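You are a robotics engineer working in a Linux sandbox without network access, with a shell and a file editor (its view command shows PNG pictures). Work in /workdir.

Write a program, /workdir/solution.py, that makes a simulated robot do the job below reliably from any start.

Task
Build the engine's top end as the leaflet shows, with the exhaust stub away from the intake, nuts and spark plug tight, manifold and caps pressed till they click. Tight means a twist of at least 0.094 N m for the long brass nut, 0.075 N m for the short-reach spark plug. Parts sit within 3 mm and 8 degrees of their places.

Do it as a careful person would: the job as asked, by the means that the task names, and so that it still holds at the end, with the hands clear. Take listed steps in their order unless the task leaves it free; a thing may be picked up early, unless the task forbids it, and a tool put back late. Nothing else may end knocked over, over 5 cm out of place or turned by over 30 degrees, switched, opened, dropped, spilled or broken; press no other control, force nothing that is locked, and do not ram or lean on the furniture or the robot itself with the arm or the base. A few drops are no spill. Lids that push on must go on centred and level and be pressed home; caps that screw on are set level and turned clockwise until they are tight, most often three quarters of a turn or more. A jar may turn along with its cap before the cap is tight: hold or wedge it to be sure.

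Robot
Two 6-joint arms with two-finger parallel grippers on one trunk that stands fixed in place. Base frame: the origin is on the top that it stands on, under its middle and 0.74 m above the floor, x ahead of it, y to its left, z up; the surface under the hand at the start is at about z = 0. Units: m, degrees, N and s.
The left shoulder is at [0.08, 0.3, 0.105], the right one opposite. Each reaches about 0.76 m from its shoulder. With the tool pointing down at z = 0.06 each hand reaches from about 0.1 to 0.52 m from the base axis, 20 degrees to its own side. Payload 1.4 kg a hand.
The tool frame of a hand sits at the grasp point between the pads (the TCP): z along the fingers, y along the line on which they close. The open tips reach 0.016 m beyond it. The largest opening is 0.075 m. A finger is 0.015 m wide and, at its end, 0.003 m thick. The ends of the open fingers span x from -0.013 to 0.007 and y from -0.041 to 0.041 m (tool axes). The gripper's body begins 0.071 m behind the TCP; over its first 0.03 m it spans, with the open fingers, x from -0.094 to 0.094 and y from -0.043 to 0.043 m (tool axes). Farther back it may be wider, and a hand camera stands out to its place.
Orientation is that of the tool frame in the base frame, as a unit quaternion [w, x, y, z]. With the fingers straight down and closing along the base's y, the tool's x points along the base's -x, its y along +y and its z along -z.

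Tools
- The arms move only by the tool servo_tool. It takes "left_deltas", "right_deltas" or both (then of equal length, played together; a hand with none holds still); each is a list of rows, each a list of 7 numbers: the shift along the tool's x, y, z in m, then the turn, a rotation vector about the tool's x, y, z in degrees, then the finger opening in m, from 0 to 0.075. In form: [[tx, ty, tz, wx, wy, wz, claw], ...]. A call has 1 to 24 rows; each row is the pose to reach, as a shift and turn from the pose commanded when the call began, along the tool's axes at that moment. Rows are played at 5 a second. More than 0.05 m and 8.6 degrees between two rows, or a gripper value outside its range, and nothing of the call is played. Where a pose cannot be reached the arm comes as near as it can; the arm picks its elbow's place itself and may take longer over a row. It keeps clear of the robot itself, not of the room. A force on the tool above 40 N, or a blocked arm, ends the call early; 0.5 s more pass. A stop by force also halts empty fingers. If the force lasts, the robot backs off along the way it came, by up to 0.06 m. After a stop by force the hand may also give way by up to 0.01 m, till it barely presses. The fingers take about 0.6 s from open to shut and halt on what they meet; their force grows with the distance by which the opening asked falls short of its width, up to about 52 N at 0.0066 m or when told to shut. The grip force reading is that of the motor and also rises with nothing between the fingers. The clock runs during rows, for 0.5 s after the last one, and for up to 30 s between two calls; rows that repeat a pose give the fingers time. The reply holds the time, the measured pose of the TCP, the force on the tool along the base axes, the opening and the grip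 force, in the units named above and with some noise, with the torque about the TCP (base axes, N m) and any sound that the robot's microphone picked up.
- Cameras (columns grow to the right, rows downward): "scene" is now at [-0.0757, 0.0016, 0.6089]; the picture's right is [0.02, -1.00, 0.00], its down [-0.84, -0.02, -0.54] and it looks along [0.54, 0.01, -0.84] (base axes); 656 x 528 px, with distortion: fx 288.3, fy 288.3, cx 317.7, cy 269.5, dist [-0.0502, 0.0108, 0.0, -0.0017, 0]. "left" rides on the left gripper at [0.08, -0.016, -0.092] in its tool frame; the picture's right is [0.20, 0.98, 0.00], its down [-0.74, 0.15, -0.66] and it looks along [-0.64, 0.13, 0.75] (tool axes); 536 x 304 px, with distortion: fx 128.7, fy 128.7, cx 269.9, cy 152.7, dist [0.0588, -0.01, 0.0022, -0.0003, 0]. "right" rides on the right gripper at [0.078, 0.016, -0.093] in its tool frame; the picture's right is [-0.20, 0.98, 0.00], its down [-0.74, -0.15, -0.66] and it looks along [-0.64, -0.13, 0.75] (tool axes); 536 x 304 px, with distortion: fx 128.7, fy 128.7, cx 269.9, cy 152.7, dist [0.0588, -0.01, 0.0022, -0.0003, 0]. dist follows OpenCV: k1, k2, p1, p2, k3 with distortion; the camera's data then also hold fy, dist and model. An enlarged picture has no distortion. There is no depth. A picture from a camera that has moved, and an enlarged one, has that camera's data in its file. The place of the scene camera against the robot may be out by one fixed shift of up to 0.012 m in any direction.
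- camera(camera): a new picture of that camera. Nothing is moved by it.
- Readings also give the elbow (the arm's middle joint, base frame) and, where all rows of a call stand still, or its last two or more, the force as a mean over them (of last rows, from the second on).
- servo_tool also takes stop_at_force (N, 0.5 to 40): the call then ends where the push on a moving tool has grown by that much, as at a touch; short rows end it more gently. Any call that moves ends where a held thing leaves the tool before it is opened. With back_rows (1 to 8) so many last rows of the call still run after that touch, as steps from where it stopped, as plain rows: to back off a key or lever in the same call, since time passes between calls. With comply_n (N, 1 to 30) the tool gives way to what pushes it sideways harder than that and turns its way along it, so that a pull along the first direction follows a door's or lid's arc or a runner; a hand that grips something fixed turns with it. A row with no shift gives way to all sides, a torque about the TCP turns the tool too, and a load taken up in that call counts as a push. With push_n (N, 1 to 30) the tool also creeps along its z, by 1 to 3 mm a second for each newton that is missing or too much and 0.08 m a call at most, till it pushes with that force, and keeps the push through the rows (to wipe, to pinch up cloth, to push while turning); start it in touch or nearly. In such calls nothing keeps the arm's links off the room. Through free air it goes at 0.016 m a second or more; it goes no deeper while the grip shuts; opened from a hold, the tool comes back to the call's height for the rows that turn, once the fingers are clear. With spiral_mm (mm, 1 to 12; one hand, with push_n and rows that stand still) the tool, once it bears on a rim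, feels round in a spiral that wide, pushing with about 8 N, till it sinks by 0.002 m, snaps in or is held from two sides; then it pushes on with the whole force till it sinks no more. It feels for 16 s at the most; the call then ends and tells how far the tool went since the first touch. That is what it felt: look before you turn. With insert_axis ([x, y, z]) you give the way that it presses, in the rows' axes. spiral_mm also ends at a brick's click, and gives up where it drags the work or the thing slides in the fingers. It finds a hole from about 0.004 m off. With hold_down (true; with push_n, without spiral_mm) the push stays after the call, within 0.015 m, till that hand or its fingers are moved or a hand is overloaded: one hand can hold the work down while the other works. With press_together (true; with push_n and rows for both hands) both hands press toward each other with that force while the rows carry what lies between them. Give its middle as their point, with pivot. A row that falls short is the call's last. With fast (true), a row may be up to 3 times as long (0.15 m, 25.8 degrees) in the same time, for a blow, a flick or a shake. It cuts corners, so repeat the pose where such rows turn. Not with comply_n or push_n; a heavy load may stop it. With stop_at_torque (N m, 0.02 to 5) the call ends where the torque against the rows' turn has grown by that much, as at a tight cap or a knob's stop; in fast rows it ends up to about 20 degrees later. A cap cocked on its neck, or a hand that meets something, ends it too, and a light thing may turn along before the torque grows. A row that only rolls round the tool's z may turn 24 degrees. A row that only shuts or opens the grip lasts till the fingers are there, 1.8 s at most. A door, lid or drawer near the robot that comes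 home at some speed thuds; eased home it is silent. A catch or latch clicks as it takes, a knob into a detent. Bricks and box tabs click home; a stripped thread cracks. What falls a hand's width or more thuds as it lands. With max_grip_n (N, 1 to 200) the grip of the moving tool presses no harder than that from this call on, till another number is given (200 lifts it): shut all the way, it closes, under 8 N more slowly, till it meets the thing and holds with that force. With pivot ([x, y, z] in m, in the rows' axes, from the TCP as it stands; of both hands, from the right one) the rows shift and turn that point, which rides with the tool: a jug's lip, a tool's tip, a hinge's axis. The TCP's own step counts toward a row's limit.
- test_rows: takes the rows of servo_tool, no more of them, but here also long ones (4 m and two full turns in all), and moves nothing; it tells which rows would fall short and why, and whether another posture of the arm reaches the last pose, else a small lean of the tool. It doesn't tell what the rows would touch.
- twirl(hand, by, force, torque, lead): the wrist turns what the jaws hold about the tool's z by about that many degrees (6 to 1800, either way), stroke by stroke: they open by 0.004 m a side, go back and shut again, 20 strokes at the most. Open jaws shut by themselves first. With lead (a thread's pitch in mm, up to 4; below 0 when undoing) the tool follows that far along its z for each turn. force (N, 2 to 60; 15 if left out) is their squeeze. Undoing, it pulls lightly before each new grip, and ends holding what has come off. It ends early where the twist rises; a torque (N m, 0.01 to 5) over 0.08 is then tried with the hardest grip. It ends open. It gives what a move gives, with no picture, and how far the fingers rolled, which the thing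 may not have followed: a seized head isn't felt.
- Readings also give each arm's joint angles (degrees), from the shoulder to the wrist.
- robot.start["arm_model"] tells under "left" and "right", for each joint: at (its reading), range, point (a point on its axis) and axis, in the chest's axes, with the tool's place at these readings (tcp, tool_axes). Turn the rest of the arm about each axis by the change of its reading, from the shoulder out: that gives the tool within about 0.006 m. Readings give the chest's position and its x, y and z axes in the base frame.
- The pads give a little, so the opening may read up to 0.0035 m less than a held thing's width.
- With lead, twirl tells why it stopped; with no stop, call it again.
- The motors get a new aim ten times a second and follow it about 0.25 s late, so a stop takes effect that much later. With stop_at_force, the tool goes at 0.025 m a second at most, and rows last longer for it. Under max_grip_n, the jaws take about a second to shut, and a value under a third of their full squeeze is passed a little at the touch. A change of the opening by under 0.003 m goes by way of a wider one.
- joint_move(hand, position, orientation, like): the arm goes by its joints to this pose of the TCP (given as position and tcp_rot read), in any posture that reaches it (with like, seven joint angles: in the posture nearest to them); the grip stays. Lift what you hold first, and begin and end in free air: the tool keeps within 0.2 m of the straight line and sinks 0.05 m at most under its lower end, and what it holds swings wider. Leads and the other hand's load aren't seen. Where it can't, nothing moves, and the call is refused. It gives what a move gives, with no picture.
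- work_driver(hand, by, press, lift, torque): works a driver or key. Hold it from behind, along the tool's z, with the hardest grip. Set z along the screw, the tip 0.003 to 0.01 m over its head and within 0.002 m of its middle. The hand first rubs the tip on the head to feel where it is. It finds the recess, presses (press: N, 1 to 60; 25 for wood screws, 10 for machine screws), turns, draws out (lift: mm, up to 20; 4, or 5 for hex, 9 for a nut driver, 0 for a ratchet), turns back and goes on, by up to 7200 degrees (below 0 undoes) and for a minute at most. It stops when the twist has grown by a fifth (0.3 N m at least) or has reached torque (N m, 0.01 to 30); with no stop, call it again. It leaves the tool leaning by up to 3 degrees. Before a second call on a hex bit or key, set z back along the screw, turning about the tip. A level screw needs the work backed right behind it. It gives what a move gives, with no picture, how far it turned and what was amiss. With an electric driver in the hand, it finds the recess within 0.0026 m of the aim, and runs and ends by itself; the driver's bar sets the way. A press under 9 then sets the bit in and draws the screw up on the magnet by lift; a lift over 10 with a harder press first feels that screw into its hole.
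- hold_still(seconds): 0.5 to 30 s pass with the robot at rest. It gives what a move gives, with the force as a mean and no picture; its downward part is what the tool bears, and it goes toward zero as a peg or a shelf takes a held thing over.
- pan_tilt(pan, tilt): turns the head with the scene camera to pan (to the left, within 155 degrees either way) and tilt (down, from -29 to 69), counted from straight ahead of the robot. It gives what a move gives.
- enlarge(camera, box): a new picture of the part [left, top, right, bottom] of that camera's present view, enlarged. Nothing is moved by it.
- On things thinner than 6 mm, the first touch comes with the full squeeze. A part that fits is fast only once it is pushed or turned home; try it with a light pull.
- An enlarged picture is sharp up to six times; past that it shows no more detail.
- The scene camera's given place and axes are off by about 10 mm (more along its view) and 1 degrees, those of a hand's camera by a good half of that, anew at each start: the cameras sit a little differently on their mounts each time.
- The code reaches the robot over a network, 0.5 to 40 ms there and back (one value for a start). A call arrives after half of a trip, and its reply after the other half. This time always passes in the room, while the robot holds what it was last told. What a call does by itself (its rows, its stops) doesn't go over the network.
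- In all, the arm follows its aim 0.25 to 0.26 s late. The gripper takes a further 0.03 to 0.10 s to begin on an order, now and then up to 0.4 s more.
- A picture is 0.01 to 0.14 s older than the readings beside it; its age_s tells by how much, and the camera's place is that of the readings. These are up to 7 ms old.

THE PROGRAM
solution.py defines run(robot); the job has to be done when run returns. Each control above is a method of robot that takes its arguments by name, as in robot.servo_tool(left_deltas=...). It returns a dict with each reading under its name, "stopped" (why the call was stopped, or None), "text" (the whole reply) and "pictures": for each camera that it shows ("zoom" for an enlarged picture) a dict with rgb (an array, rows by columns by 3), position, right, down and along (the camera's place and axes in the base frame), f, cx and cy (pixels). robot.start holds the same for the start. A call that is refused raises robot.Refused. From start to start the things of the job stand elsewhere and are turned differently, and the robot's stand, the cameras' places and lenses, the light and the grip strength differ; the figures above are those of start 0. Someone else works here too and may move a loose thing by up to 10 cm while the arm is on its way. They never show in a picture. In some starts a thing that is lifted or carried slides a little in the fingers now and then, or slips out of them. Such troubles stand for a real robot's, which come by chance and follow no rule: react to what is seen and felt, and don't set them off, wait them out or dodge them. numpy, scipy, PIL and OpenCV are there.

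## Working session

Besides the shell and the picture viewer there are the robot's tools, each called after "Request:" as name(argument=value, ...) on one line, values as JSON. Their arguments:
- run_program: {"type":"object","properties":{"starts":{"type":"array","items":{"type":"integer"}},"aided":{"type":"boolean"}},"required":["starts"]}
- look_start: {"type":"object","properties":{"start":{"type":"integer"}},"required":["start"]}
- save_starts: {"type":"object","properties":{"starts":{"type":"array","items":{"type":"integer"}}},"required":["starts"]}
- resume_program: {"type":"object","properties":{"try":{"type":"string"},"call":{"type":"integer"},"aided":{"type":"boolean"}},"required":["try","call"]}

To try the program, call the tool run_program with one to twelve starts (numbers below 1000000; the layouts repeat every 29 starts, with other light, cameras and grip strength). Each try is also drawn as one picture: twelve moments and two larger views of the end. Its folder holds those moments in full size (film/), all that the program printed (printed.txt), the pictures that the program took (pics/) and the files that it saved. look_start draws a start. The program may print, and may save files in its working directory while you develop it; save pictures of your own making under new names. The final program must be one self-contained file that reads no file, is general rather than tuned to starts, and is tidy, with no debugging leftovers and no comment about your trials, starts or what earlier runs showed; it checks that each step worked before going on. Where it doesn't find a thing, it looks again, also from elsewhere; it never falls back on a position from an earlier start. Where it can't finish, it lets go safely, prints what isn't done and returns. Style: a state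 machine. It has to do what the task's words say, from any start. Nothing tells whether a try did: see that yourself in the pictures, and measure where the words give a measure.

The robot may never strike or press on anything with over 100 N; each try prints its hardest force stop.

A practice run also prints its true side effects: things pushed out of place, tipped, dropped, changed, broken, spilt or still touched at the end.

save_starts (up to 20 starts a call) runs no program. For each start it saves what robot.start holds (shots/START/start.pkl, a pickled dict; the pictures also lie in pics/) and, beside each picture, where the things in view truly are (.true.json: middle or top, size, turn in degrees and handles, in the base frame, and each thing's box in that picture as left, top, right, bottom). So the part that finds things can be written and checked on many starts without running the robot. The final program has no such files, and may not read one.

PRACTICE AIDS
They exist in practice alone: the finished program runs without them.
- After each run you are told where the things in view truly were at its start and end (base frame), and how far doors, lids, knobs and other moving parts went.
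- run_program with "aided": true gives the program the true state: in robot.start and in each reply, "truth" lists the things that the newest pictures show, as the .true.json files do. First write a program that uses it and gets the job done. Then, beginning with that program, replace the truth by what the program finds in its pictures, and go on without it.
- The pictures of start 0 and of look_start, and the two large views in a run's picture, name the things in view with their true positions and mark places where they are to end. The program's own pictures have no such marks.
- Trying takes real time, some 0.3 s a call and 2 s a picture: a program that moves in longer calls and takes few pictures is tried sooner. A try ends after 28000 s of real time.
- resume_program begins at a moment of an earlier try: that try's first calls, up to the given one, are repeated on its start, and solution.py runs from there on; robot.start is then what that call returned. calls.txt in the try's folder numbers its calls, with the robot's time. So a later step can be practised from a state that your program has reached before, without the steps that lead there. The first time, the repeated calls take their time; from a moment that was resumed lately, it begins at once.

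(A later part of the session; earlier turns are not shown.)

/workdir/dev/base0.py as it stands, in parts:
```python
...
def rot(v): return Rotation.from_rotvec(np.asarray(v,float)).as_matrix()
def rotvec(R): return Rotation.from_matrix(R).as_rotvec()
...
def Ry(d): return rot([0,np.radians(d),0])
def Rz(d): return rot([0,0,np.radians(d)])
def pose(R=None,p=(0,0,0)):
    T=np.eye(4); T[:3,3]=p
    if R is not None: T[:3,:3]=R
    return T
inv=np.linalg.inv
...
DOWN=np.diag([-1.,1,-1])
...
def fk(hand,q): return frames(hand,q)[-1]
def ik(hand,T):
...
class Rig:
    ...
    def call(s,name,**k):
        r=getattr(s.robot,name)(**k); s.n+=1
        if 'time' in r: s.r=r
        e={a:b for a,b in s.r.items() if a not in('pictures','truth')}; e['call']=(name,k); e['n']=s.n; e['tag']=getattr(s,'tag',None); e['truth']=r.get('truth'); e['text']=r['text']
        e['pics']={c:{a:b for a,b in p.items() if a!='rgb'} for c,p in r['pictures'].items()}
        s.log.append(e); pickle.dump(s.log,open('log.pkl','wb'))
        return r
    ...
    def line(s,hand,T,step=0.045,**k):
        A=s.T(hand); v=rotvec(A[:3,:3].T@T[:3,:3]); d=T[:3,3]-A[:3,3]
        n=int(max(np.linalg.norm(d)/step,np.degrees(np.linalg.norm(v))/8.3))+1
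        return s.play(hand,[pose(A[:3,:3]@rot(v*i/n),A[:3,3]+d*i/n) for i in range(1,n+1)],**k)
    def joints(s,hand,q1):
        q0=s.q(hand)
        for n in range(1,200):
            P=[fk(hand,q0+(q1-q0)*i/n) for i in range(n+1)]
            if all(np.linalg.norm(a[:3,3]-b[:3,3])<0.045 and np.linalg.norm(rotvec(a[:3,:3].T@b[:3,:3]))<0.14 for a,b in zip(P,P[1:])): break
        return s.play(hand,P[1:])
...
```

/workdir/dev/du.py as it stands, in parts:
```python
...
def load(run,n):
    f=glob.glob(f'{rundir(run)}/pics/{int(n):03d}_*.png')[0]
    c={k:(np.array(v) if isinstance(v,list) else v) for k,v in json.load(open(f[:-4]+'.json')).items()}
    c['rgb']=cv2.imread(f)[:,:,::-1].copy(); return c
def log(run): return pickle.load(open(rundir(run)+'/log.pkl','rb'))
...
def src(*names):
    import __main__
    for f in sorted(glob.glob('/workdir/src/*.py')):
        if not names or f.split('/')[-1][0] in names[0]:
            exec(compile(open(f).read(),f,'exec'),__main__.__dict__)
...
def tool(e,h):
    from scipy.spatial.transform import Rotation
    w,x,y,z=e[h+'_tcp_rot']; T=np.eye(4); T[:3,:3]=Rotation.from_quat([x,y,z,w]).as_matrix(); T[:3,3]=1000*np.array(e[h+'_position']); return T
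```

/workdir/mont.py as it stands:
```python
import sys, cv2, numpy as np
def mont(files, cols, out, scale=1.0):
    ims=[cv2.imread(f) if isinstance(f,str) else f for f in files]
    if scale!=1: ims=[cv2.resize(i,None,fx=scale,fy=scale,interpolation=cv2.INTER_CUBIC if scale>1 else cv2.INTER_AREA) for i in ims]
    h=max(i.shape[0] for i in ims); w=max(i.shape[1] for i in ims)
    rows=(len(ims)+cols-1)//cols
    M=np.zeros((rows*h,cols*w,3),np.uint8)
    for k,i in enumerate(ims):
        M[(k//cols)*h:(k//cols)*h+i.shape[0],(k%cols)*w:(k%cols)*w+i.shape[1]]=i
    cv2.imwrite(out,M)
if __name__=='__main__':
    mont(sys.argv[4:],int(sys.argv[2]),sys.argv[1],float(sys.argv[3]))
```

View /workdir/tmp/a.png

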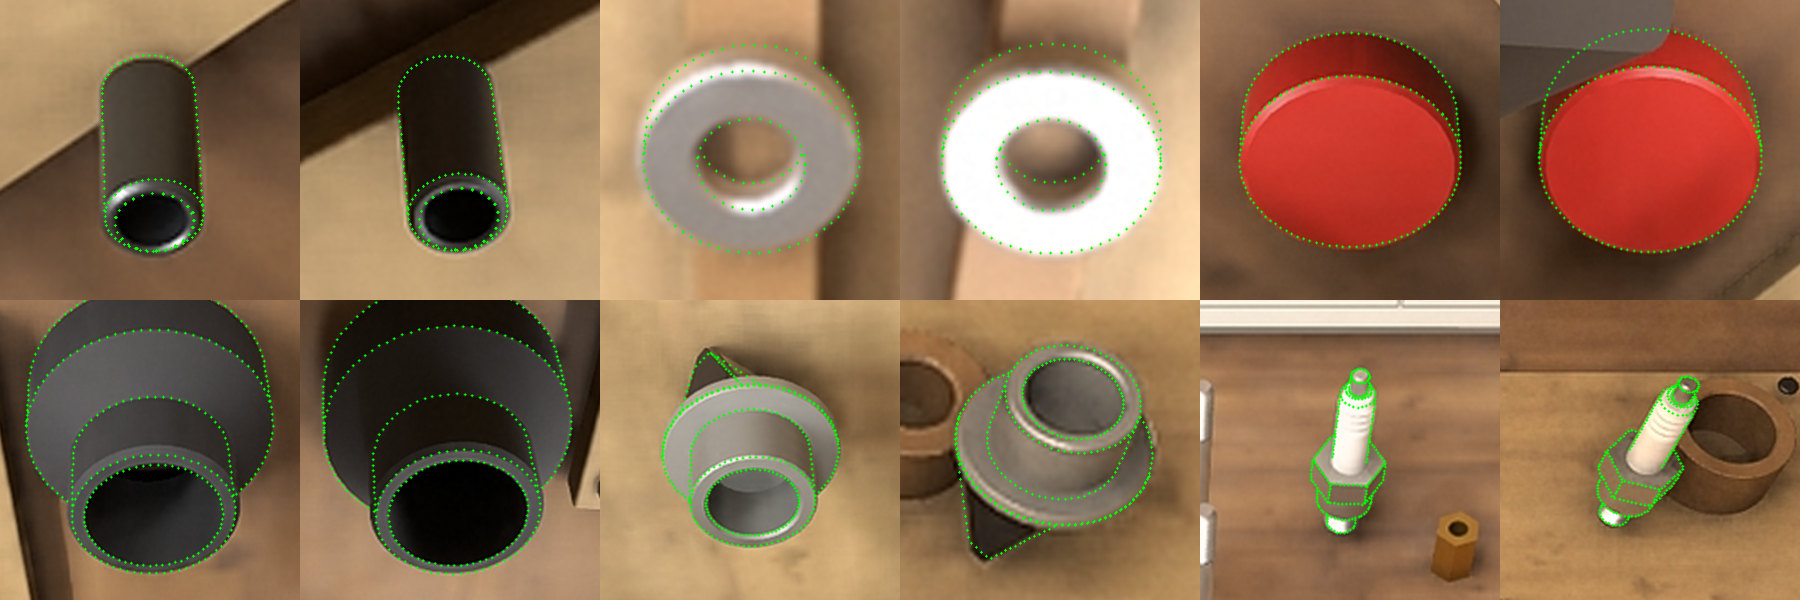

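```bash
cd /workdir
cat > solution.py <<'E'
import sys; sys.path.insert(0,'/workdir/dev')
from base0 import *
def run(robot):
    rig=Rig(robot); h='right'
    def raw(ds,**k):
        R=rig.T(h)[:3,:3]
        return rig.call('servo_tool',right_deltas=[[*map(float,R.T@np.array(d)/1000),0,0,0,rig.claw[h]] for d in ds],**k)
    T=pose(Rz(50)@Ry(-20)@DOWN,[0.29,-0.04,0.23])
    rig.tag='go'; rig.joints(h,np.array([0,-10,0,70,0,0.])); rig.joints(h,ik(h,T))
    for i in range(2): rig.tag='zero'; raw([(0,0,0)])
    for ax in range(3):
        e=np.eye(3)[ax]
        for d in [.5]*5+[-.5]*8+[2,2,-2,-2,5,-5]: rig.tag=('step',ax,d); raw([e*d])
    rng=np.random.default_rng(0)
    for i in range(8):
        d=rng.normal(0,1,3); rig.tag=('dither',d)
        raw([d+a*np.array([np.cos(k*np.pi/2),np.sin(k*np.pi/2),.7*(-1)**k]) for k,a in enumerate(np.linspace(4,0,10))])
    T=pose(DOWN,[0.47,-0.30,0.04]); rig.claw[h]=0.02; rig.tag='go'
    rig.joints(h,ik(h,pose(Ry(-20)@DOWN,[0.45,-0.30,0.15]))); rig.line(h,T); rig.line(h,T)
    rig.tag='press'
    for d in [-10]+[-2]*16+[2]*12: raw([(0,0,d)])
    raw([(0,0,10)])
    for F in (4,8):
        rig.tag='stop'; raw([(0,0,-10),(0,0,-20),(0,0,-30)],stop_at_force=F); raw([(0,0,0)]); raw([(0,0,20)])
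    rig.tag='push'; raw([(0,0,-12)]); raw([(0,0,0)]*10,push_n=5); raw([(0,0,0)]); raw([(0,0,20)])
E
```

```text
(no output)
```

Request:
run_program(starts=[0], aided=true)

```text
start 0: the program ran to its end; ended at 101 s after 112 calls; force stops 0; side effects: none; picture: runs/007_start0/film.png
truly, at the start (base frame, m): hollow dowel middle [0.487, -0.166, 0.01], turned 64.0 degrees; hollow dowel middle [0.28, -0.385, 0.019], turned -111.0 degrees; green base gasket middle [0.269, 0.19, 0.018], turned -86.0 degrees; finned cylinder middle [0.425, 0.123, 0.028], turned 174.0 degrees; copper head gasket middle [0.258, 0.29, 0.018], turned -90.0 degrees; cylinder head middle [0.393, 0.413, 0.012], turned -84.0 degrees; thick head washer middle [0.333, 0.321, 0.014], turned -89.0 degrees; thick head washer middle [0.344, 0.258, 0.019], turned -90.0 degrees; thick head washer middle [0.345, 0.211, 0.019], turned -90.0 degrees; thick head washer middle [0.329, 0.158, 0.011], turned -91.0 degrees; reed valve middle [0.305, -0.263, 0.027], turned 134.0 degrees; long brass nut middle [0.428, -0.113, 0.009], turned -100.0 degrees; long brass nut middle [0.352, -0.438, 0.009], turned -122.0 degrees; long brass nut middle [0.521, -0.385, 0.009], turned -32.0 degrees; long brass nut middle [0.357, -0.056, 0.017], turned 15.0 degrees; short-reach spark plug middle [0.446, -0.077, 0.034], turned 176.0 degrees
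truly, at the end (base frame, m): hollow dowel middle [0.487, -0.166, 0.01], turned 64.0 degrees; green base gasket middle [0.269, 0.19, 0.018], turned -86.0 degrees; finned cylinder middle [0.425, 0.123, 0.028], turned 174.0 degrees; copper head gasket middle [0.258, 0.29, 0.018], turned -90.0 degrees; cylinder head middle [0.393, 0.413, 0.012], turned -84.0 degrees; thick head washer middle [0.333, 0.321, 0.014], turned -89.0 degrees; thick head washer middle [0.344, 0.258, 0.019], turned -90.0 degrees; thick head washer middle [0.345, 0.211, 0.019], turned -90.0 degrees; thick head washer middle [0.329, 0.158, 0.011], turned -91.0 degrees; reed valve middle [0.305, -0.263, 0.027], turned 134.0 degrees; long brass nut middle [0.428, -0.113, 0.009], turned -100.0 degrees; long brass nut middle [0.352, -0.438, 0.009], turned -122.0 degrees; long brass nut middle [0.521, -0.385, 0.009], turned -32.0 degrees; short-reach spark plug middle [0.446, -0.077, 0.034], turned 176.0 degrees; orange suppressor cap middle [0.246, -0.224, 0.031], turned -111.0 degrees; intake manifold middle [0.422, -0.205, 0.017], turned -92.0 degrees
```

```bash
cd /workdir/dev; python - <<'E'
from du import *
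src('ad')
L=log('007'); p=None
for e in L:
    T=tool(e,'right'); q=joints('right',T)
    if p is not None: print(e['n'],'%.1f'%e['time'],e['tag'] if e['tag'][0]!='dither' else e['tag'][1].round(1),gap(p,T)[:3].round(1),(q-pq).round(2),np.round(e['right_contact_force']),round(T[2,3],1),e['stopped'] or '')
    p=T;pq=q
print(L[-3]['text'], L[-3]['right_position'],L[-3]['right_tcp_rot'],L[-3]['right_joint angles'])
E
```

```text
2 3.3 go [-61.6 264.3  -5.5] [ 50.05  22.08 -23.86  11.32  -0.71   0.03] [-2. -3. -4.] 230.1 
3 4.0 zero [0.1 0.1 0. ] [-0.11 -0.07  0.1  -0.13  0.24 -0.07] [-0. -1. -2.] 230.1 
4 4.7 zero [0. 0. 0.] [0. 0. 0. 0. 0. 0.] [-1. -1. -2.] 230.1 
5 5.4 ('step', 0, 0.5) [1.3 0.8 0.8] [-0.06  0.34 -0.61  0.16 -0.03 -0.06] [-1. -2. -2.] 230.9 
6 6.1 ('step', 0, 0.5) [ 1.1  0.  -0.1] [-0.17  0.28 -0.35  0.17  0.1  -0.15] [-1. -2. -2.] 230.8 
7 6.8 ('step', 0, 0.5) [ 1.1 -0.4 -0.4] [-0.13  0.11 -0.05 -0.02 -0.06 -0.14] [-1. -1. -1.] 230.4 
8 7.6 ('step', 0, 0.5) [ 0.9 -0.6 -0.5] [-0.18 -0.02  0.16 -0.13  0.06 -0.17] [-2. -2. -2.] 229.9 
9 8.3 ('step', 0, 0.5) [0.  0.  0.1] [ 0.    0.01 -0.04  0.03  0.    0.  ] [-2. -1. -2.] 230.0 
10 9.0 ('step', 0, -0.5) [0. 0. 0.] [0. 0. 0. 0. 0. 0.] [-1. -1. -2.] 230.0 
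11 9.7 ('step', 0, -0.5) [0. 0. 0.] [0. 0. 0. 0. 0. 0.] [-2. -2. -2.] 230.0 
12 10.4 ('step', 0, -0.5) [-0.5  0.1  0.4] [ 0.08 -0.02 -0.08  0.1  -0.03  0.07] [-0. -1. -2.] 230.4 
13 11.2 ('step', 0, -0.5) [-0.2  0.2  0.1] [ 0.05  0.02 -0.05  0.03 -0.02  0.05] [-0. -0.  0.] 230.5 
14 11.9 ('step', 0, -0.5) [ 0.   0.  -0.1] [ 0.   -0.01  0.04 -0.03  0.    0.  ] [-0. -1. -0.] 230.4 
15 12.6 ('step', 0, -0.5) [-0.4  0.3  0.2] [ 0.07  0.12 -0.22  0.19  0.05 -0.08] [-0. -1.  1.] 230.6 
16 13.3 ('step', 0, -0.5) [-0.8 -0.1 -1.1] [ 0.17 -0.04  0.29 -0.04 -0.23  0.18] [1. 1. 0.] 229.5 
17 14.0 ('step', 0, -0.5) [ 0.1 -0.1 -0.1] [-0.07 -0.08  0.13 -0.11  0.15 -0.2 ] [1. 1. 1.] 229.4 
18 14.8 ('step', 0, 2) [ 0.6 -0.6  1. ] [-0.13 -0.   -0.23  0.14 -0.03  0.02] [-2. -2. -2.] 230.4 
19 15.5 ('step', 0, 2) [1.6 0.5 0.4] [-0.19  0.23 -0.36 -0.02  0.1  -0.06] [-3. -1. -0.] 230.8 
20 16.2 ('step', 0, -2) [-0.9  0.4  0.2] [ 0.16 -0.05  0.01  0.04 -0.06  0.15] [-0. -1. -1.] 231.0 
21 16.9 ('step', 0, -2) [-1.4  0.1 -2.9] [ 0.21  0.03  0.59 -0.11 -0.06 -0.01] [5. 5. 4.] 228.1 
22 17.6 ('step', 0, 5) [ 3.1 -0.4  2.2] [-0.46  0.09 -0.58 -0.05  0.17 -0.37] [-3. -3. -3.] 230.3 
23 18.4 ('step', 0, -5) [-2.4  0.1 -2.1] [ 0.34 -0.02  0.46  0.09 -0.13  0.26] [1. 1. 1.] 228.2 
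24 19.1 ('step', 1, 0.5) [0. 0. 0.] [0. 0. 0. 0. 0. 0.] [1. 1. 1.] 228.2 
25 19.8 ('step', 1, 0.5) [-0.7  0.4 -0.2] [ 0.14 -0.08  0.16 -0.09 -0.04  0.08] [ 0. -1.  1.] 228.0 
26 20.5 ('step', 1, 0.5) [0.  0.  0.1] [ 0.    0.01 -0.04  0.03  0.    0.  ] [ 1. -0. -1.] 228.1 
27 21.2 ('step', 1, 0.5) [0.1 0.2 0.2] [-0.02 -0.09  0.09 -0.15  0.06 -0.01] [-1. -1. -3.] 228.3 
28 21.9 ('step', 1, 0.5) [-0.1  0.   0. ] [ 0.01 -0.02  0.02 -0.   -0.    0.01] [-1. -1. -2.] 228.3 
29 22.7 ('step', 1, -0.5) [0. 0. 0.] [0. 0. 0. 0. 0. 0.] [-0. -1. -0.] 228.3 
30 23.4 ('step', 1, -0.5) [0.  0.  0.1] [ 0.    0.01 -0.04  0.03  0.    0.  ] [-0. -1. -1.] 228.4 
31 24.1 ('step', 1, -0.5) [-0.1  0.   0.1] [ 0.01 -0.   -0.02  0.02 -0.    0.01] [1. 0. 0.] 228.5 
32 24.8 ('step', 1, -0.5) [0. 0. 0.] [0. 0. 0. 0. 0. 0.] [1. 0. 0.] 228.5 
33 25.5 ('step', 1, -0.5) [0.3 0.  0.1] [-0.04  0.06 -0.1   0.04  0.01 -0.04] [-0. -0.  2.] 228.6 
34 26.2 ('step', 1, -0.5) [ 0.1 -0.7 -0.1] [-0.09 -0.11  0.16 -0.03  0.02 -0.04] [1. 1. 2.] 228.5 
35 27.0 ('step', 1, -0.5) [-0.9 -0.9 -0.4] [ 0.05 -0.2   0.32  0.02 -0.07  0.03] [1. 2. 2.] 228.1 
36 27.7 ('step', 1, -0.5) [-0.2 -0.3 -0.4] [-0.01 -0.14  0.27 -0.14  0.   -0.01] [1. 2. 1.] 227.7 
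37 28.4 ('step', 1, 2) [-0.3  0.4  0. ] [ 0.08  0.03 -0.03  0.01 -0.03  0.08] [-1. -0. -1.] 227.7 
38 29.1 ('step', 1, 2) [-0.4  1.1  0. ] [ 0.15 -0.05  0.09 -0.21  0.01  0.1 ] [ 0. -1. -1.] 227.7 
39 29.9 ('step', 1, -2) [ 0.  -0.2  0.2] [-0.03 -0.   -0.05  0.06 -0.02  0.12] [-0. -0. -2.] 227.9 
40 30.6 ('step', 1, -2) [ 0.9 -1.  -0.4] [-0.18 -0.04  0.14 -0.06 -0.04 -0.18] [-2. -0. -1.] 227.5 
41 31.3 ('step', 1, 5) [0.  2.9 3.3] [ 0.31  0.06 -0.76 -0.07 -0.07  0.25] [-1. -3. -4.] 230.8 
42 32.0 ('step', 1, -5) [-0.1 -2.5 -3.3] [-0.31 -0.05  0.76  0.02  0.17 -0.23] [2. 3. 3.] 227.5 
43 32.7 ('step', 2, 0.5) [-0.3 -0.2  0.4] [ 0.07  0.01 -0.12  0.16 -0.13  0.05] [-1. -1. -2.] 227.9 
44 33.4 ('step', 2, 0.5) [0. 0. 0.] [0. 0. 0. 0. 0. 0.] [-0. -0. -1.] 227.9 
45 34.2 ('step', 2, 0.5) [ 0.1 -0.1  0.5] [-0.02  0.06 -0.2   0.14  0.01 -0.02] [-0.  0. -1.] 228.4 
46 34.9 ('step', 2, 0.5) [0.  0.  0.7] [-0.03 -0.09 -0.04 -0.02  0.07 -0.02] [-1.  0. -1.] 229.1 
47 35.6 ('step', 2, 0.5) [0. 0. 0.] [0. 0. 0. 0. 0. 0.] [-1. -1. -1.] 229.1 
48 36.3 ('step', 2, -0.5) [0.7 0.1 0.5] [-0.06  0.08 -0.2   0.02 -0.03 -0.06] [-1. -0. -2.] 229.6 
49 37.0 ('step', 2, -0.5) [0.  0.  0.1] [ 0.    0.01 -0.04  0.03  0.    0.  ] [-0. -1. -1.] 229.7 
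50 37.8 ('step', 2, -0.5) [-0.1  0.2  0.1] [ 0.04  0.03 -0.07  0.03 -0.01  0.03] [2. 2. 2.] 229.8 
51 38.5 ('step', 2, -0.5) [-0.4 -0.2 -0.8] [ 0.01 -0.08  0.28 -0.1   0.04  0.01] [2. 2. 1.] 229.0 
52 39.2 ('step', 2, -0.5) [0. 0. 0.] [0. 0. 0. 0. 0. 0.] [2. 0. 2.] 229.0 
53 39.9 ('step', 2, -0.5) [0. 0. 0.] [0. 0. 0. 0. 0. 0.] [1. 2. 2.] 229.0 
54 40.6 ('step', 2, -0.5) [-0.1 -0.7 -1.5] [-0.04 -0.15  0.54 -0.24 -0.04 -0.04] [-3. -2. -2.] 227.5 
55 41.3 ('step', 2, -0.5) [-0.5  0.3 -0.1] [ 0.08  0.09 -0.11  0.13  0.04 -0.02] [1. 2. 2.] 227.4 
56 42.1 ('step', 2, 2) [0.  0.4 0.9] [ 0.04 -0.11 -0.04 -0.11 -0.02  0.14] [-2. -1. -5.] 228.3 
57 42.8 ('step', 2, 2) [ 0.1 -0.1  2.5] [-0.03 -0.01 -0.56  0.31  0.03 -0.07] [-4. -5. -7.] 230.8 
58 43.5 ('step', 2, -2) [ 0.2 -0.5 -1.3] [-0.08  0.09  0.17  0.01  0.01 -0.03] [-0.  0.  1.] 229.5 
59 44.2 ('step', 2, -2) [ 0.4  0.  -2. ] [-0.08 -0.05  0.55 -0.39  0.07 -0.06] [3. 6. 6.] 227.5 
60 45.0 ('step', 2, 5) [-0.8  0.4  4.3] [ 0.17  0.03 -1.05  0.65 -0.09  0.11] [-2. -0. -1.] 231.8 
61 45.7 ('step', 2, -5) [ 0.6  0.1 -5.8] [-0.05  0.04  1.32 -0.82  0.01 -0.11] [2. 2. 1.] 226.0 
62 48.2 [ 0.1 -0.1  0.6] [ 0.4 -1.1  1. ] [-0.18 -0.31  0.18 -0.12  0.07 -0.17] [1. 1. 1.] 227.0 
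63 50.7 [ 0.1 -0.5  0.4] [ 0.1 -0.9  1.6] [-0.1  -0.09 -0.26  0.25 -0.03  0.  ] [ 0. -1. -1.] 228.6 
64 53.2 [ 1.3  0.9 -0.7] [ 1.8  1.1 -0.1] [-0.09  0.36 -0.41 -0.07 -0.03  0.01] [-0. -0.  1.] 228.5 
65 55.7 [-1.3 -0.6  0. ] [-1.9 -0.8 -0.7] [ 0.17 -0.54  0.85 -0.31 -0.01 -0.09] [1. 2. 0.] 227.8 
66 58.3 [-2.3 -0.2 -1.2] [-2.8  0.4 -2.8] [ 0.33 -0.33  1.05 -0.4  -0.    0.49] [-2. -3. -3.] 225.0 
67 60.8 [-0.7 -0.5 -0.3] [-0.9 -1.1  2.3] [ 0.02 -0.51  0.12  0.02 -0.03 -0.04] [-1. -0.  1.] 227.3 
68 63.3 [ 0.4  1.  -0.1] [ 0.6  0.7 -0.9] [ 0.03  0.29 -0.16  0.02 -0.07  0.02] [ 0. -1. -1.] 226.4 
69 65.8 [ 1.4 -0.7  0.4] [ 1.9 -0.8  1.1] [-0.32  0.16 -0.46  0.19  0.06 -0.31] [-1.  0. -0.] 227.5 
70 68.0 go [ 163.  -256.9  -77.5] [-48.53   5.58  11.29 -16.89  -0.2    1.09] [ 8. -1.  3.] 150.0 
71 69.2 go [  20.7   -2.2 -111.3] [ -0.56  26.7  -15.38   8.94   0.55   0.07] [-12.   1.  -2.] 38.7 
72 69.9 go [-0.3  0.1  0.6] [ 0.05 -0.1   0.03  0.07 -0.11  0.05] [-9.  1. -1.] 39.3 
73 70.6 press [-0.5  0.2 -7.2] [ 0.03  0.01  1.61 -1.63  0.    0.03] [ 2. -0.  0.] 32.1 
74 71.3 press [-1.2 -0.4 -4.7] [-0.05  0.07  0.99 -0.83  0.   -0.05] [3. 0. 1.] 27.4 
75 72.0 press [ 0.2 -0.1 -0.6] [-0.01 -0.06  0.22 -0.28 -0.   -0.01] [1. 0. 1.] 26.8 
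76 72.8 press [-0.1  0.2 -2.1] [ 0.03  0.17  0.2  -0.26  0.    0.03] [-0. -0.  0.] 24.7 
77 73.5 press [ 0.4  0.  -0.9] [ 0.   -0.13  0.39 -0.49 -0.    0.  ] [ 4. -0.  1.] 23.8 
78 74.2 press [-0.2 -0.1 -2.2] [-0.01  0.02  0.47 -0.49 -0.   -0.01] [0. 1. 1.] 21.6 
79 74.9 press [ 0.  -0.4 -2. ] [-0.05  0.07  0.33 -0.4  -0.   -0.05] [-5.  0. -1.] 19.6 
80 75.6 press [ 0.6  0.2 -0.2] [ 0.03 -0.1   0.17 -0.3   0.    0.03] [4. 1. 2.] 19.4 
81 76.3 press [ 0.   0.6 -2. ] [ 0.09  0.08  0.33 -0.4  -0.   -0.03] [-0. -1.  1.] 17.4 
82 77.1 press [ 0.8 -0.5 -1.1] [-0.06  0.12  0.02 -0.26  0.   -0.06] [0. 0. 2.] 16.3 
83 77.8 press [-0.1  0.2 -0.7] [ 0.03 -0.13  0.36 -0.35 -0.    0.03] [1. 0. 3.] 15.6 
84 78.5 press [ 0.1 -0.6 -0.2] [-0.09  0.03 -0.01 -0.02  0.    0.03] [-4.  1.  4.] 15.4 
85 79.2 press [ 0.3  0.7 -0.2] [ 0.1   0.09 -0.1   0.02 -0.   -0.02] [4. 1. 6.] 15.2 
86 80.0 press [ 0.  -0.3 -0.1] [-0.04  0.    0.02 -0.02  0.   -0.04] [7. 0. 7.] 15.1 
87 80.7 press [-0.1 -0.4  0.1] [-0.05 -0.03  0.03  0.    0.   -0.05] [6. 0. 8.] 15.2 
88 81.4 press [ 0.   0.4 -0.1] [ 0.05  0.    0.02 -0.02 -0.    0.05] [8. 0. 9.] 15.1 
89 82.1 press [ 0.  -0.1 -0.2] [-0.01 -0.12  0.24 -0.23  0.   -0.01] [8. 0. 9.] 14.9 
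90 82.8 press [-0.1 -0.5  0.3] [-0.07 -0.04 -0.    0.04  0.    0.04] [4. 0. 7.] 15.2 
91 83.5 press [0.  0.5 0.2] [ 0.07 -0.01 -0.03  0.04 -0.   -0.04] [4. 0. 5.] 15.4 
92 84.3 press [-0.1 -0.1  0.1] [-0.01 -0.03  0.03  0.    0.   -0.01] [4. 0. 4.] 15.5 
93 85.0 press [ 0.  -0.3  0.1] [-0.05 -0.   -0.02  0.02 -0.    0.07] [3. 1. 4.] 15.6 
94 85.7 press [-0.1  0.   0.5] [-0.   -0.05 -0.03  0.08  0.   -0.  ] [8. 1. 3.] 16.1 
95 86.4 press [-0.2  0.3 -0.1] [ 0.04 -0.05  0.11 -0.06 -0.    0.04] [1. 1. 2.] 16.0 
96 87.2 press [-0.2  0.   0.1] [-0.    0.07 -0.13  0.17  0.   -0.  ] [-1.  1.  1.] 16.1 
97 87.9 press [-0.6  0.2 -0.1] [ 0.04  0.11 -0.12  0.24  0.   -0.08] [-6.  1.  0.] 16.0 
98 88.6 press [ 1.2 -0.3  1.5] [-0.05 -0.   -0.38  0.15  0.    0.07] [-2.  1.  1.] 17.5 
99 89.3 press [-0.8  0.2  0.5] [ 0.04  0.03 -0.13  0.33 -0.   -0.08] [-2.  0.  0.] 18.0 
100 90.0 press [0.6 0.2 2.6] [ 0.03 -0.07 -0.5   0.45 -0.    0.03] [-3.  0. -1.] 20.6 
101 90.7 press [-0.7 -0.2  0.3] [-0.03  0.07 -0.14  0.31 -0.   -0.03] [-2. -0. -1.] 20.9 
102 91.5 press [0.  0.1 9.3] [ 0.01 -0.03 -2.04  2.3  -0.    0.01] [-11.   0.  -2.] 30.2 
103 92.5 stop [0.8 0.3 0.8] [ 0.04 -0.07 -0.1  -0.06  0.    0.04] [ 1.  0. -0.] 31.0 stopped in row 1 (right hand): the force on the tool changed by as much as was asked; the commanded pose now lies on the row's line, as far along as the tool got
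104 93.2 stop [-0.6 -0.5 -0.5] [-0.06 -0.02  0.16 -0.03 -0.   -0.06] [ 5. -1.  1.] 30.5 
105 93.9 stop [-1.4 -0.3 15.5] [-0.04 -0.14 -3.2   3.8  -0.   -0.04] [-3. -1. -2.] 46.0 
106 94.8 stop [ 0.7  0.6 -1.4] [ 0.08  0.08  0.16 -0.35  0.    0.08] [-1.  1. -0.] 44.6 stopped in row 1 (right hand): the force on the tool changed by as much as was asked; the commanded pose now lies on the row's line, as far along as the tool got
107 95.5 stop [-0.5 -0.6  0.2] [-0.08 -0.15  0.21 -0.06 -0.   -0.08] [-2. -0. -0.] 44.8 
108 96.2 stop [ 0.4 -0.3 18.4] [-0.04 -0.07 -4.09  4.04 -0.   -0.04] [ 5.  0. -0.] 63.2 
109 97.0 push [ -1.2   0.4 -10.2] [ 0.05  0.05  2.3  -2.   -0.    0.05] [ 3. -0.  0.] 53.0 
110 99.5 push [  0.5  -0.5 -27.5] [-0.06  0.1   6.   -6.56  0.   -0.06] [8. 1. 1.] 25.5 
111 100.2 push [-0.4  0.7 -0.6] [ 0.1   0.04  0.08 -0.01 -0.   -0.01] [ 0. -0. -1.] 24.9 
112 101.0 push [-0.3 -0.2 15. ] [-0.04 -0.2  -3.04  3.47 -0.    0.08] [-9.  0. -2.] 39.9 
time: 99.5
left_position: [0.3979, 0.2957, 0.1121]
left_tcp_rot: [-0.009, 0.0, 1.0, -0.003]
left_contact_force: [-0.1, 0.2, 0.6]
left_mean force: [0.03, 0.03, 0.1]
left_ft_torque: [0.0, 0.02, 0.04]
left_grip_width: 0.075
left_grasp_force: 0.0
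left_joint angles: [0.4, 25.6, 0.0, 76.2, 79.2, 89.6, 0.4]
left_elbow: [0.1941, 0.2991, 0.3429]
right_position: [0.4682, -0.3011, 0.0255]
right_tcp_rot: [-0.002, 0.001, 1.0, 0.001]
right_contact_force: [8.4, 0.6, 1.0]
right_mean force: [4.13, 0.1, 1.96]
right_ft_torque: [-0.03, 0.05, -0.02]
right_grip_width: 0.0196
right_grasp_force: 0.0
right_joint angles: [-0.2, 43.7, 0.0, 67.0, 69.5, 89.9, -0.1]
right_elbow: [0.2621, -0.3011, 0.296]
right joints allow a turn about the tool's z of: [120.0, -120.0]
chest position: [-0.0001, 0.0001, 0.1051]
chest axes: [[1.0, 0.0, 0.0], [0.0, 1.0, 0.0], [0.0, 0.0, 1.0]]
head pan, tilt: [1.1, 57.3] [0.4682, -0.3011, 0.0255] [-0.002, 0.001, 1.0, 0.001] [-0.2, 43.7, 0.0, 67.0, 69.5, 89.9, -0.1]
```

```bash
cd /workdir/dev; python - <<'E'
from du import *
src('ad')
L=log('007'); C=None; rows=[]
st=pickle.load(open('../shots/0/start.pkl','rb')); C=tool(st,'right')
for e in L:
    d=np.array(e['call'][1]['right_deltas'][-1]); C=C@pose(rot(d[3:6]),1000*d[:3])
    T=tool(e,'right'); rows.append(np.r_[gap(C,T)[:3],joints('right',T)-joints('right',C),joints('right',T),joints('right',C)])
R=np.array(rows)
import importlib
try:
    import matplotlib; matplotlib.use('Agg'); import matplotlib.pyplot as plt
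except Exception as x: print(x)
for i in range(0,102): print(i+1,R[i,:3].round(1),R[i,3:7].round(2),end=' | ' if i%2==0 else '\n')
print(open('../runs/005_start0/pics/061_zoom.json').read())
E
```

```text
No module named 'matplotlib'
1 [ 0.4 -2.2 -0.9] [-0.6   0.34 -0.17  0.17] | 2 [-3.8 -0.1  0. ] [ 0.56 -0.61  0.76 -0.12]
3 [-3.7 -0.   0. ] [ 0.44 -0.68  0.86 -0.24] | 4 [-3.7 -0.   0. ] [ 0.44 -0.68  0.86 -0.24]
5 [-2.9  0.8  0.8] [ 0.45 -0.43  0.36 -0.1 ] | 6 [-2.3  0.8  0.7] [ 0.35 -0.22  0.11  0.05]
7 [-1.7  0.4  0.3] [ 0.28 -0.2   0.17  0.01] | 8 [-1.3 -0.2 -0.2] [ 0.16 -0.31  0.43 -0.15]
9 [-1.8 -0.2 -0.1] [ 0.22 -0.38  0.5  -0.14] | 10 [-1.3 -0.2 -0.1] [ 0.16 -0.29  0.39 -0.12]
11 [-0.8 -0.2 -0.1] [ 0.1  -0.21  0.29 -0.1 ] | 12 [-0.8 -0.1  0.3] [ 0.11 -0.14  0.1   0.02]
13 [-0.5  0.1  0.4] [ 0.09 -0.04 -0.05  0.07] | 14 [-0.   0.1  0.3] [ 0.03  0.03 -0.12  0.07]
15 [0.1 0.4 0.5] [ 0.03  0.23 -0.44  0.28] | 16 [-0.2  0.3 -0.6] [ 0.14  0.27 -0.25  0.27]
17 [ 0.4  0.2 -0.7] [ 0.    0.28 -0.22  0.18] | 18 [-1.  -0.4  0.3] [ 0.13 -0.05 -0.04  0.23]
19 [-1.4  0.1  0.7] [ 0.21 -0.16  0.02  0.12] | 20 [-0.3  0.5  0.9] [ 0.11  0.13 -0.39  0.24]
21 [ 0.3  0.6 -2. ] [ 0.07  0.49 -0.21  0.22] | 22 [-1.6  0.2  0.2] [ 0.25 -0.25  0.27 -0.05]
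23 [ 1.   0.3 -1.9] [-0.06  0.56 -0.32  0.26] | 24 [ 1.  -0.2 -1.9] [-0.11  0.46 -0.2   0.23]
25 [ 0.3 -0.3 -2.1] [-0.03  0.29  0.08  0.11] | 26 [ 0.3 -0.8 -2. ] [-0.09  0.2   0.16  0.12]
27 [ 0.4 -1.1 -1.8] [-0.17  0.02  0.38 -0.06] | 28 [ 0.3 -1.6 -1.8] [-0.21 -0.1   0.52 -0.09]
29 [ 0.3 -1.1 -1.8] [-0.15 -0.    0.4  -0.06] | 30 [ 0.3 -0.6 -1.7] [-0.1   0.11  0.24 -0.01]
31 [ 0.2 -0.1 -1.6] [-0.03  0.2   0.1   0.04] | 32 [ 0.2  0.4 -1.6] [ 0.03  0.29 -0.02  0.07]
33 [ 0.5  0.9 -1.5] [ 0.05  0.45 -0.25  0.13] | 34 [ 0.6  0.7 -1.6] [ 0.01  0.43 -0.21  0.12]
35 [-0.3  0.3 -2. ] [ 0.11  0.33 -0.01  0.17] | 36 [-0.5  0.5 -2.4] [0.16 0.29 0.15 0.06]
37 [-0.8 -1.1 -2.4] [ 0.02 -0.06  0.59 -0.03] | 38 [-1.2 -2.  -2.4] [-0.06 -0.49  1.16 -0.34]
39 [-1.2 -0.2 -2.2] [ 0.14 -0.11  0.63 -0.18] | 40 [-0.3  0.8 -2.6] [ 0.19  0.23  0.3  -0.14]
41 [-0.3 -1.3  0.7] [-0.06 -0.66  0.74 -0.46] | 42 [-0.4  1.2 -2.7] [ 0.19  0.23  0.31 -0.2 ]
43 [-0.7  1.  -2.8] [ 0.26  0.19  0.39 -0.19] | 44 [-0.7  1.  -3.3] [ 0.26  0.13  0.59 -0.33]
45 [-0.6  0.9 -3.3] [ 0.24  0.12  0.6  -0.33] | 46 [-0.6  0.9 -3.1] [ 0.21 -0.02  0.76 -0.49]
47 [-0.6  0.9 -3.6] [ 0.21 -0.08  0.96 -0.64] | 48 [ 0.1  1.  -2.6] [ 0.15  0.05  0.55 -0.47]
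49 [ 0.1  1.  -2. ] [ 0.15  0.12  0.31 -0.3 ] | 50 [-0.   1.2 -1.4] [ 0.19  0.22  0.04 -0.12]
51 [-0.4  1.  -1.7] [ 0.19  0.2   0.13 -0.08] | 52 [-0.4  1.  -1.2] [ 0.19  0.26 -0.07  0.06]
53 [-0.4  1.  -0.7] [ 0.19  0.31 -0.27  0.2 ] | 54 [-0.5  0.3 -1.7] [0.16 0.22 0.08 0.1 ]
55 [-1.   0.6 -1.3] [ 0.24  0.36 -0.23  0.36] | 56 [-1.   1.  -2.4] [ 0.27  0.02  0.53 -0.3 ]
57 [-0.9  0.9 -1.9] [ 0.24 -0.23  0.77 -0.56] | 58 [-0.7  0.4 -1.2] [0.16 0.1  0.13 0.02]
59 [-0.3  0.4 -1.2] [ 0.09  0.28 -0.12  0.18] | 60 [-1.1  0.8 -1.9] [ 0.26 -0.28  0.83 -0.58]
61 [-0.5  0.9 -2.7] [0.2  0.35 0.14 0.01] | 62 [-0.2 -0.  -2.3] [ 0.05 -0.02  0.56 -0.29]
63 [-0.2 -0.4 -1.1] [ 0.03 -0.08  0.34 -0.12] | 64 [ 0.3 -0.2 -0.5] [ 0.   -0.02  0.14 -0.09]
65 [-0.4 -0.4 -1.2] [ 0.08 -0.25  0.6  -0.33] | 66 [-0.8  0.2 -2.8] [ 0.13 -0.02  0.65 -0.29]
67 [-1.  -0.4 -0.1] [ 0.11 -0.27  0.37 -0.13] | 68 [-0.8 -0.7 -0.9] [ 0.08 -0.23  0.48 -0.14]
69 [-0.3 -0.8 -0.2] [ 0.02 -0.2   0.28 -0.07] | 70 [-0.5  1.1  0.6] [ 0.33 -0.34  0.35 -0.26]
71 [ 0.6  0.4 -0.6] [ 0.11  0.03  0.07 -0.23] | 72 [ 0.9  0.5 -1.3] [ 0.06  0.26 -0.15 -0.12]
73 [0.4 0.7 1.5] [ 0.09  0.06 -0.44  0.37] | 74 [-0.8  0.3 -1.2] [ 0.04  0.07  0.2  -0.05]
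75 [-0.6  0.2  0.2] [ 0.02 -0.05  0.07  0.08] | 76 [-0.7  0.4  0.1] [ 0.05  0.06 -0.08  0.23]
77 [-0.3  0.4  1.2] [ 0.05 -0.14 -0.03  0.15] | 78 [-0.5  0.3  1. ] [ 0.04 -0.19  0.1   0.07]
79 [-0.5 -0.1  1. ] [-0.01 -0.19  0.1   0.07] | 80 [0.1 0.1 2.8] [ 0.01 -0.36 -0.05  0.17]
81 [0.1 0.7 2.8] [ 0.1  -0.36 -0.05  0.17] | 82 [0.9 0.2 3.7] [ 0.03 -0.32 -0.35  0.31]
83 [0.8 0.4 5. ] [ 0.06 -0.53 -0.3   0.36] | 84 [ 0.9 -0.2  6.8] [-0.03 -0.58 -0.63  0.74]
85 [1.3 0.5 8.6] [ 0.07 -0.58 -1.04  1.15] | 86 [ 1.3  0.2 10.5] [ 0.03 -0.67 -1.32  1.52]
87 [ 1.2 -0.2 12.6] [-0.02 -0.8  -1.59  1.91] | 88 [ 1.2  0.2 14.5] [ 0.03 -0.89 -1.86  2.28]
89 [ 1.2  0.1 16.3] [ 0.02 -1.12 -1.91  2.44] | 90 [ 1.1 -0.4 14.6] [-0.05 -1.05 -1.63  2.09]
91 [ 1.1  0.1 12.8] [ 0.02 -0.97 -1.36  1.74] | 92 [ 1.   0.  10.9] [ 0.01 -0.9  -1.04  1.35]
93 [ 0.9 -0.3  9. ] [-0.04 -0.81 -0.75  0.98] | 94 [ 0.8 -0.3  7.5] [-0.04 -0.77 -0.48  0.66]
95 [0.6 0.  5.4] [-0.   -0.74 -0.06  0.21] | 96 [0.4 0.  3.5] [-0.   -0.58  0.13 -0.02]
97 [-0.2  0.2  1.4] [ 0.03 -0.39  0.33 -0.18] | 98 [ 1.  -0.1  0.9] [-0.01 -0.32  0.27 -0.43]
99 [ 0.1  0.1 -0.6] [ 0.02 -0.22  0.48 -0.51] | 100 [ 0.7  0.3 -0. ] [ 0.05 -0.22  0.32 -0.46]
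101 [ 0.   0.1 -1.7] [ 0.02 -0.08  0.52 -0.56] | 102 [-0.   0.2 -2.4] [ 0.04  0.18  0.26 -0.34]
{"position": [0.3138, -0.1493, 0.1641], "right": [0.9893, -0.1421, 0.0333], "down": [-0.1156, -0.6231, 0.7735], "along": [-0.0892, -0.7691, -0.6329], "f": 585.7, "cx": 260.6, "cy": 268.1, "age_s": 0.033}
```

```bash
cd /workdir; cat > solution.py <<'E'
import sys; sys.path.insert(0,'/workdir/dev')
from base0 import *
def run(robot):
    rig=Rig(robot); h='right'; C=[rig.T(h)]
    def go(P,**k):
        rows=[]
        for T in P:
            D=inv(C[0])@T; rows.append([*map(float,D[:3,3]),*map(float,np.degrees(rotvec(D[:3,:3]))),rig.claw[h]])
        C[0]=P[-1]; rig.call('servo_tool',right_deltas=rows,**k)
    T=pose(Rz(50)@Ry(-20)@DOWN,[0.29,-0.04,0.23]); q0=ik(h,C[0]); q=ik(h,T); qm=np.array([0,-10,0,70,0,0.])
    rig.tag='go'; go([fk(h,q0+(qm-q0)*i/12) for i in range(1,13)]); go([fk(h,qm+(q-qm)*i/14) for i in range(1,15)])
    for i in range(6): rig.tag='zero'; go([T]*(1 if i<3 else 6))
    for i in range(10): rig.tag='tiny'; go([T@pose(None,[1e-5*(i%2*2-1),0,0])])
    for i in range(10): rig.tag='0.2'; go([T@pose(None,[1e-4*(i%2*2-1),0,0])])
    for i in range(10): rig.tag='0.2x6'; go([T@pose(None,[1e-4*(k%2*2-1),0,0]) for k in range(6)])
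    for j in (4,3,0,1):
        for d in [.1]*8+[-.1]*12+[.1]*4:
            q=q+d*np.eye(6)[j]; rig.tag='j%d %+.1f'%(j+1,d); go([fk(h,q)])
E
cat > dev/jt.py <<'E'
from du import *
src('ad')
L=log(sys.argv[1])
st=pickle.load(open('../shots/0/start.pkl','rb')); C=tool(st,'right')
for i,e in enumerate(L):
    d=np.array(e['call'][1]['right_deltas'][-1]); C=C@pose(rot(d[3:6]),1000*d[:3])
    T=tool(e,'right'); print(e['tag'],gap(C,T)[:3].round(1),np.round(100*(joints('right',T)-joints('right',C))).astype(int),end=' | ' if i%2==0 else '\n')
E
```

```text
(no output)
```

Request:
run_program(starts=[0], aided=true)

```text
start 0: the program ran to its end; ended at 115 s after 134 calls; force stops 0; side effects: none; picture: runs/008_start0/film.png
truly, at the start (base frame, m): hollow dowel middle [0.487, -0.166, 0.01], turned 64.0 degrees; hollow dowel middle [0.28, -0.385, 0.019], turned -111.0 degrees; green base gasket middle [0.269, 0.19, 0.018], turned -86.0 degrees; finned cylinder middle [0.425, 0.123, 0.028], turned 174.0 degrees; copper head gasket middle [0.258, 0.29, 0.018], turned -90.0 degrees; cylinder head middle [0.393, 0.413, 0.012], turned -84.0 degrees; thick head washer middle [0.333, 0.321, 0.014], turned -89.0 degrees; thick head washer middle [0.344, 0.258, 0.019], turned -90.0 degrees; thick head washer middle [0.345, 0.211, 0.019], turned -90.0 degrees; thick head washer middle [0.329, 0.158, 0.011], turned -91.0 degrees; reed valve middle [0.305, -0.263, 0.027], turned 134.0 degrees; long brass nut middle [0.428, -0.113, 0.009], turned -100.0 degrees; long brass nut middle [0.352, -0.438, 0.009], turned -122.0 degrees; long brass nut middle [0.521, -0.385, 0.009], turned -32.0 degrees; long brass nut middle [0.357, -0.056, 0.017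], turned 15.0 degrees; short-reach spark plug middle [0.446, -0.077, 0.034], turned 176.0 degrees
truly, at the end (base frame, m): hollow dowel middle [0.487, -0.166, 0.01], turned 64.0 degrees; hollow dowel middle [0.28, -0.385, 0.019], turned -111.0 degrees; green base gasket middle [0.269, 0.19, 0.018], turned -86.0 degrees; finned cylinder middle [0.425, 0.123, 0.028], turned 174.0 degrees; copper head gasket middle [0.258, 0.29, 0.018], turned -90.0 degrees; cylinder head middle [0.393, 0.413, 0.012], turned -84.0 degrees; thick head washer middle [0.333, 0.321, 0.014], turned -89.0 degrees; thick head washer middle [0.344, 0.258, 0.019], turned -90.0 degrees; thick head washer middle [0.345, 0.211, 0.019], turned -90.0 degrees; thick head washer middle [0.329, 0.158, 0.011], turned -91.0 degrees; reed valve middle [0.305, -0.263, 0.027], turned 134.0 degrees; long brass nut middle [0.428, -0.113, 0.009], turned -100.0 degrees; long brass nut middle [0.352, -0.438, 0.009], turned -122.0 degrees; long brass nut middle [0.521, -0.385, 0.009], turned -32.0 degrees; short-reach spark plug middle [0.446, -0.077, 0.034], turned 176.0 degrees; orange suppressor cap middle [0.246, -0.224, 0.031], turned -111.0 degrees
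```

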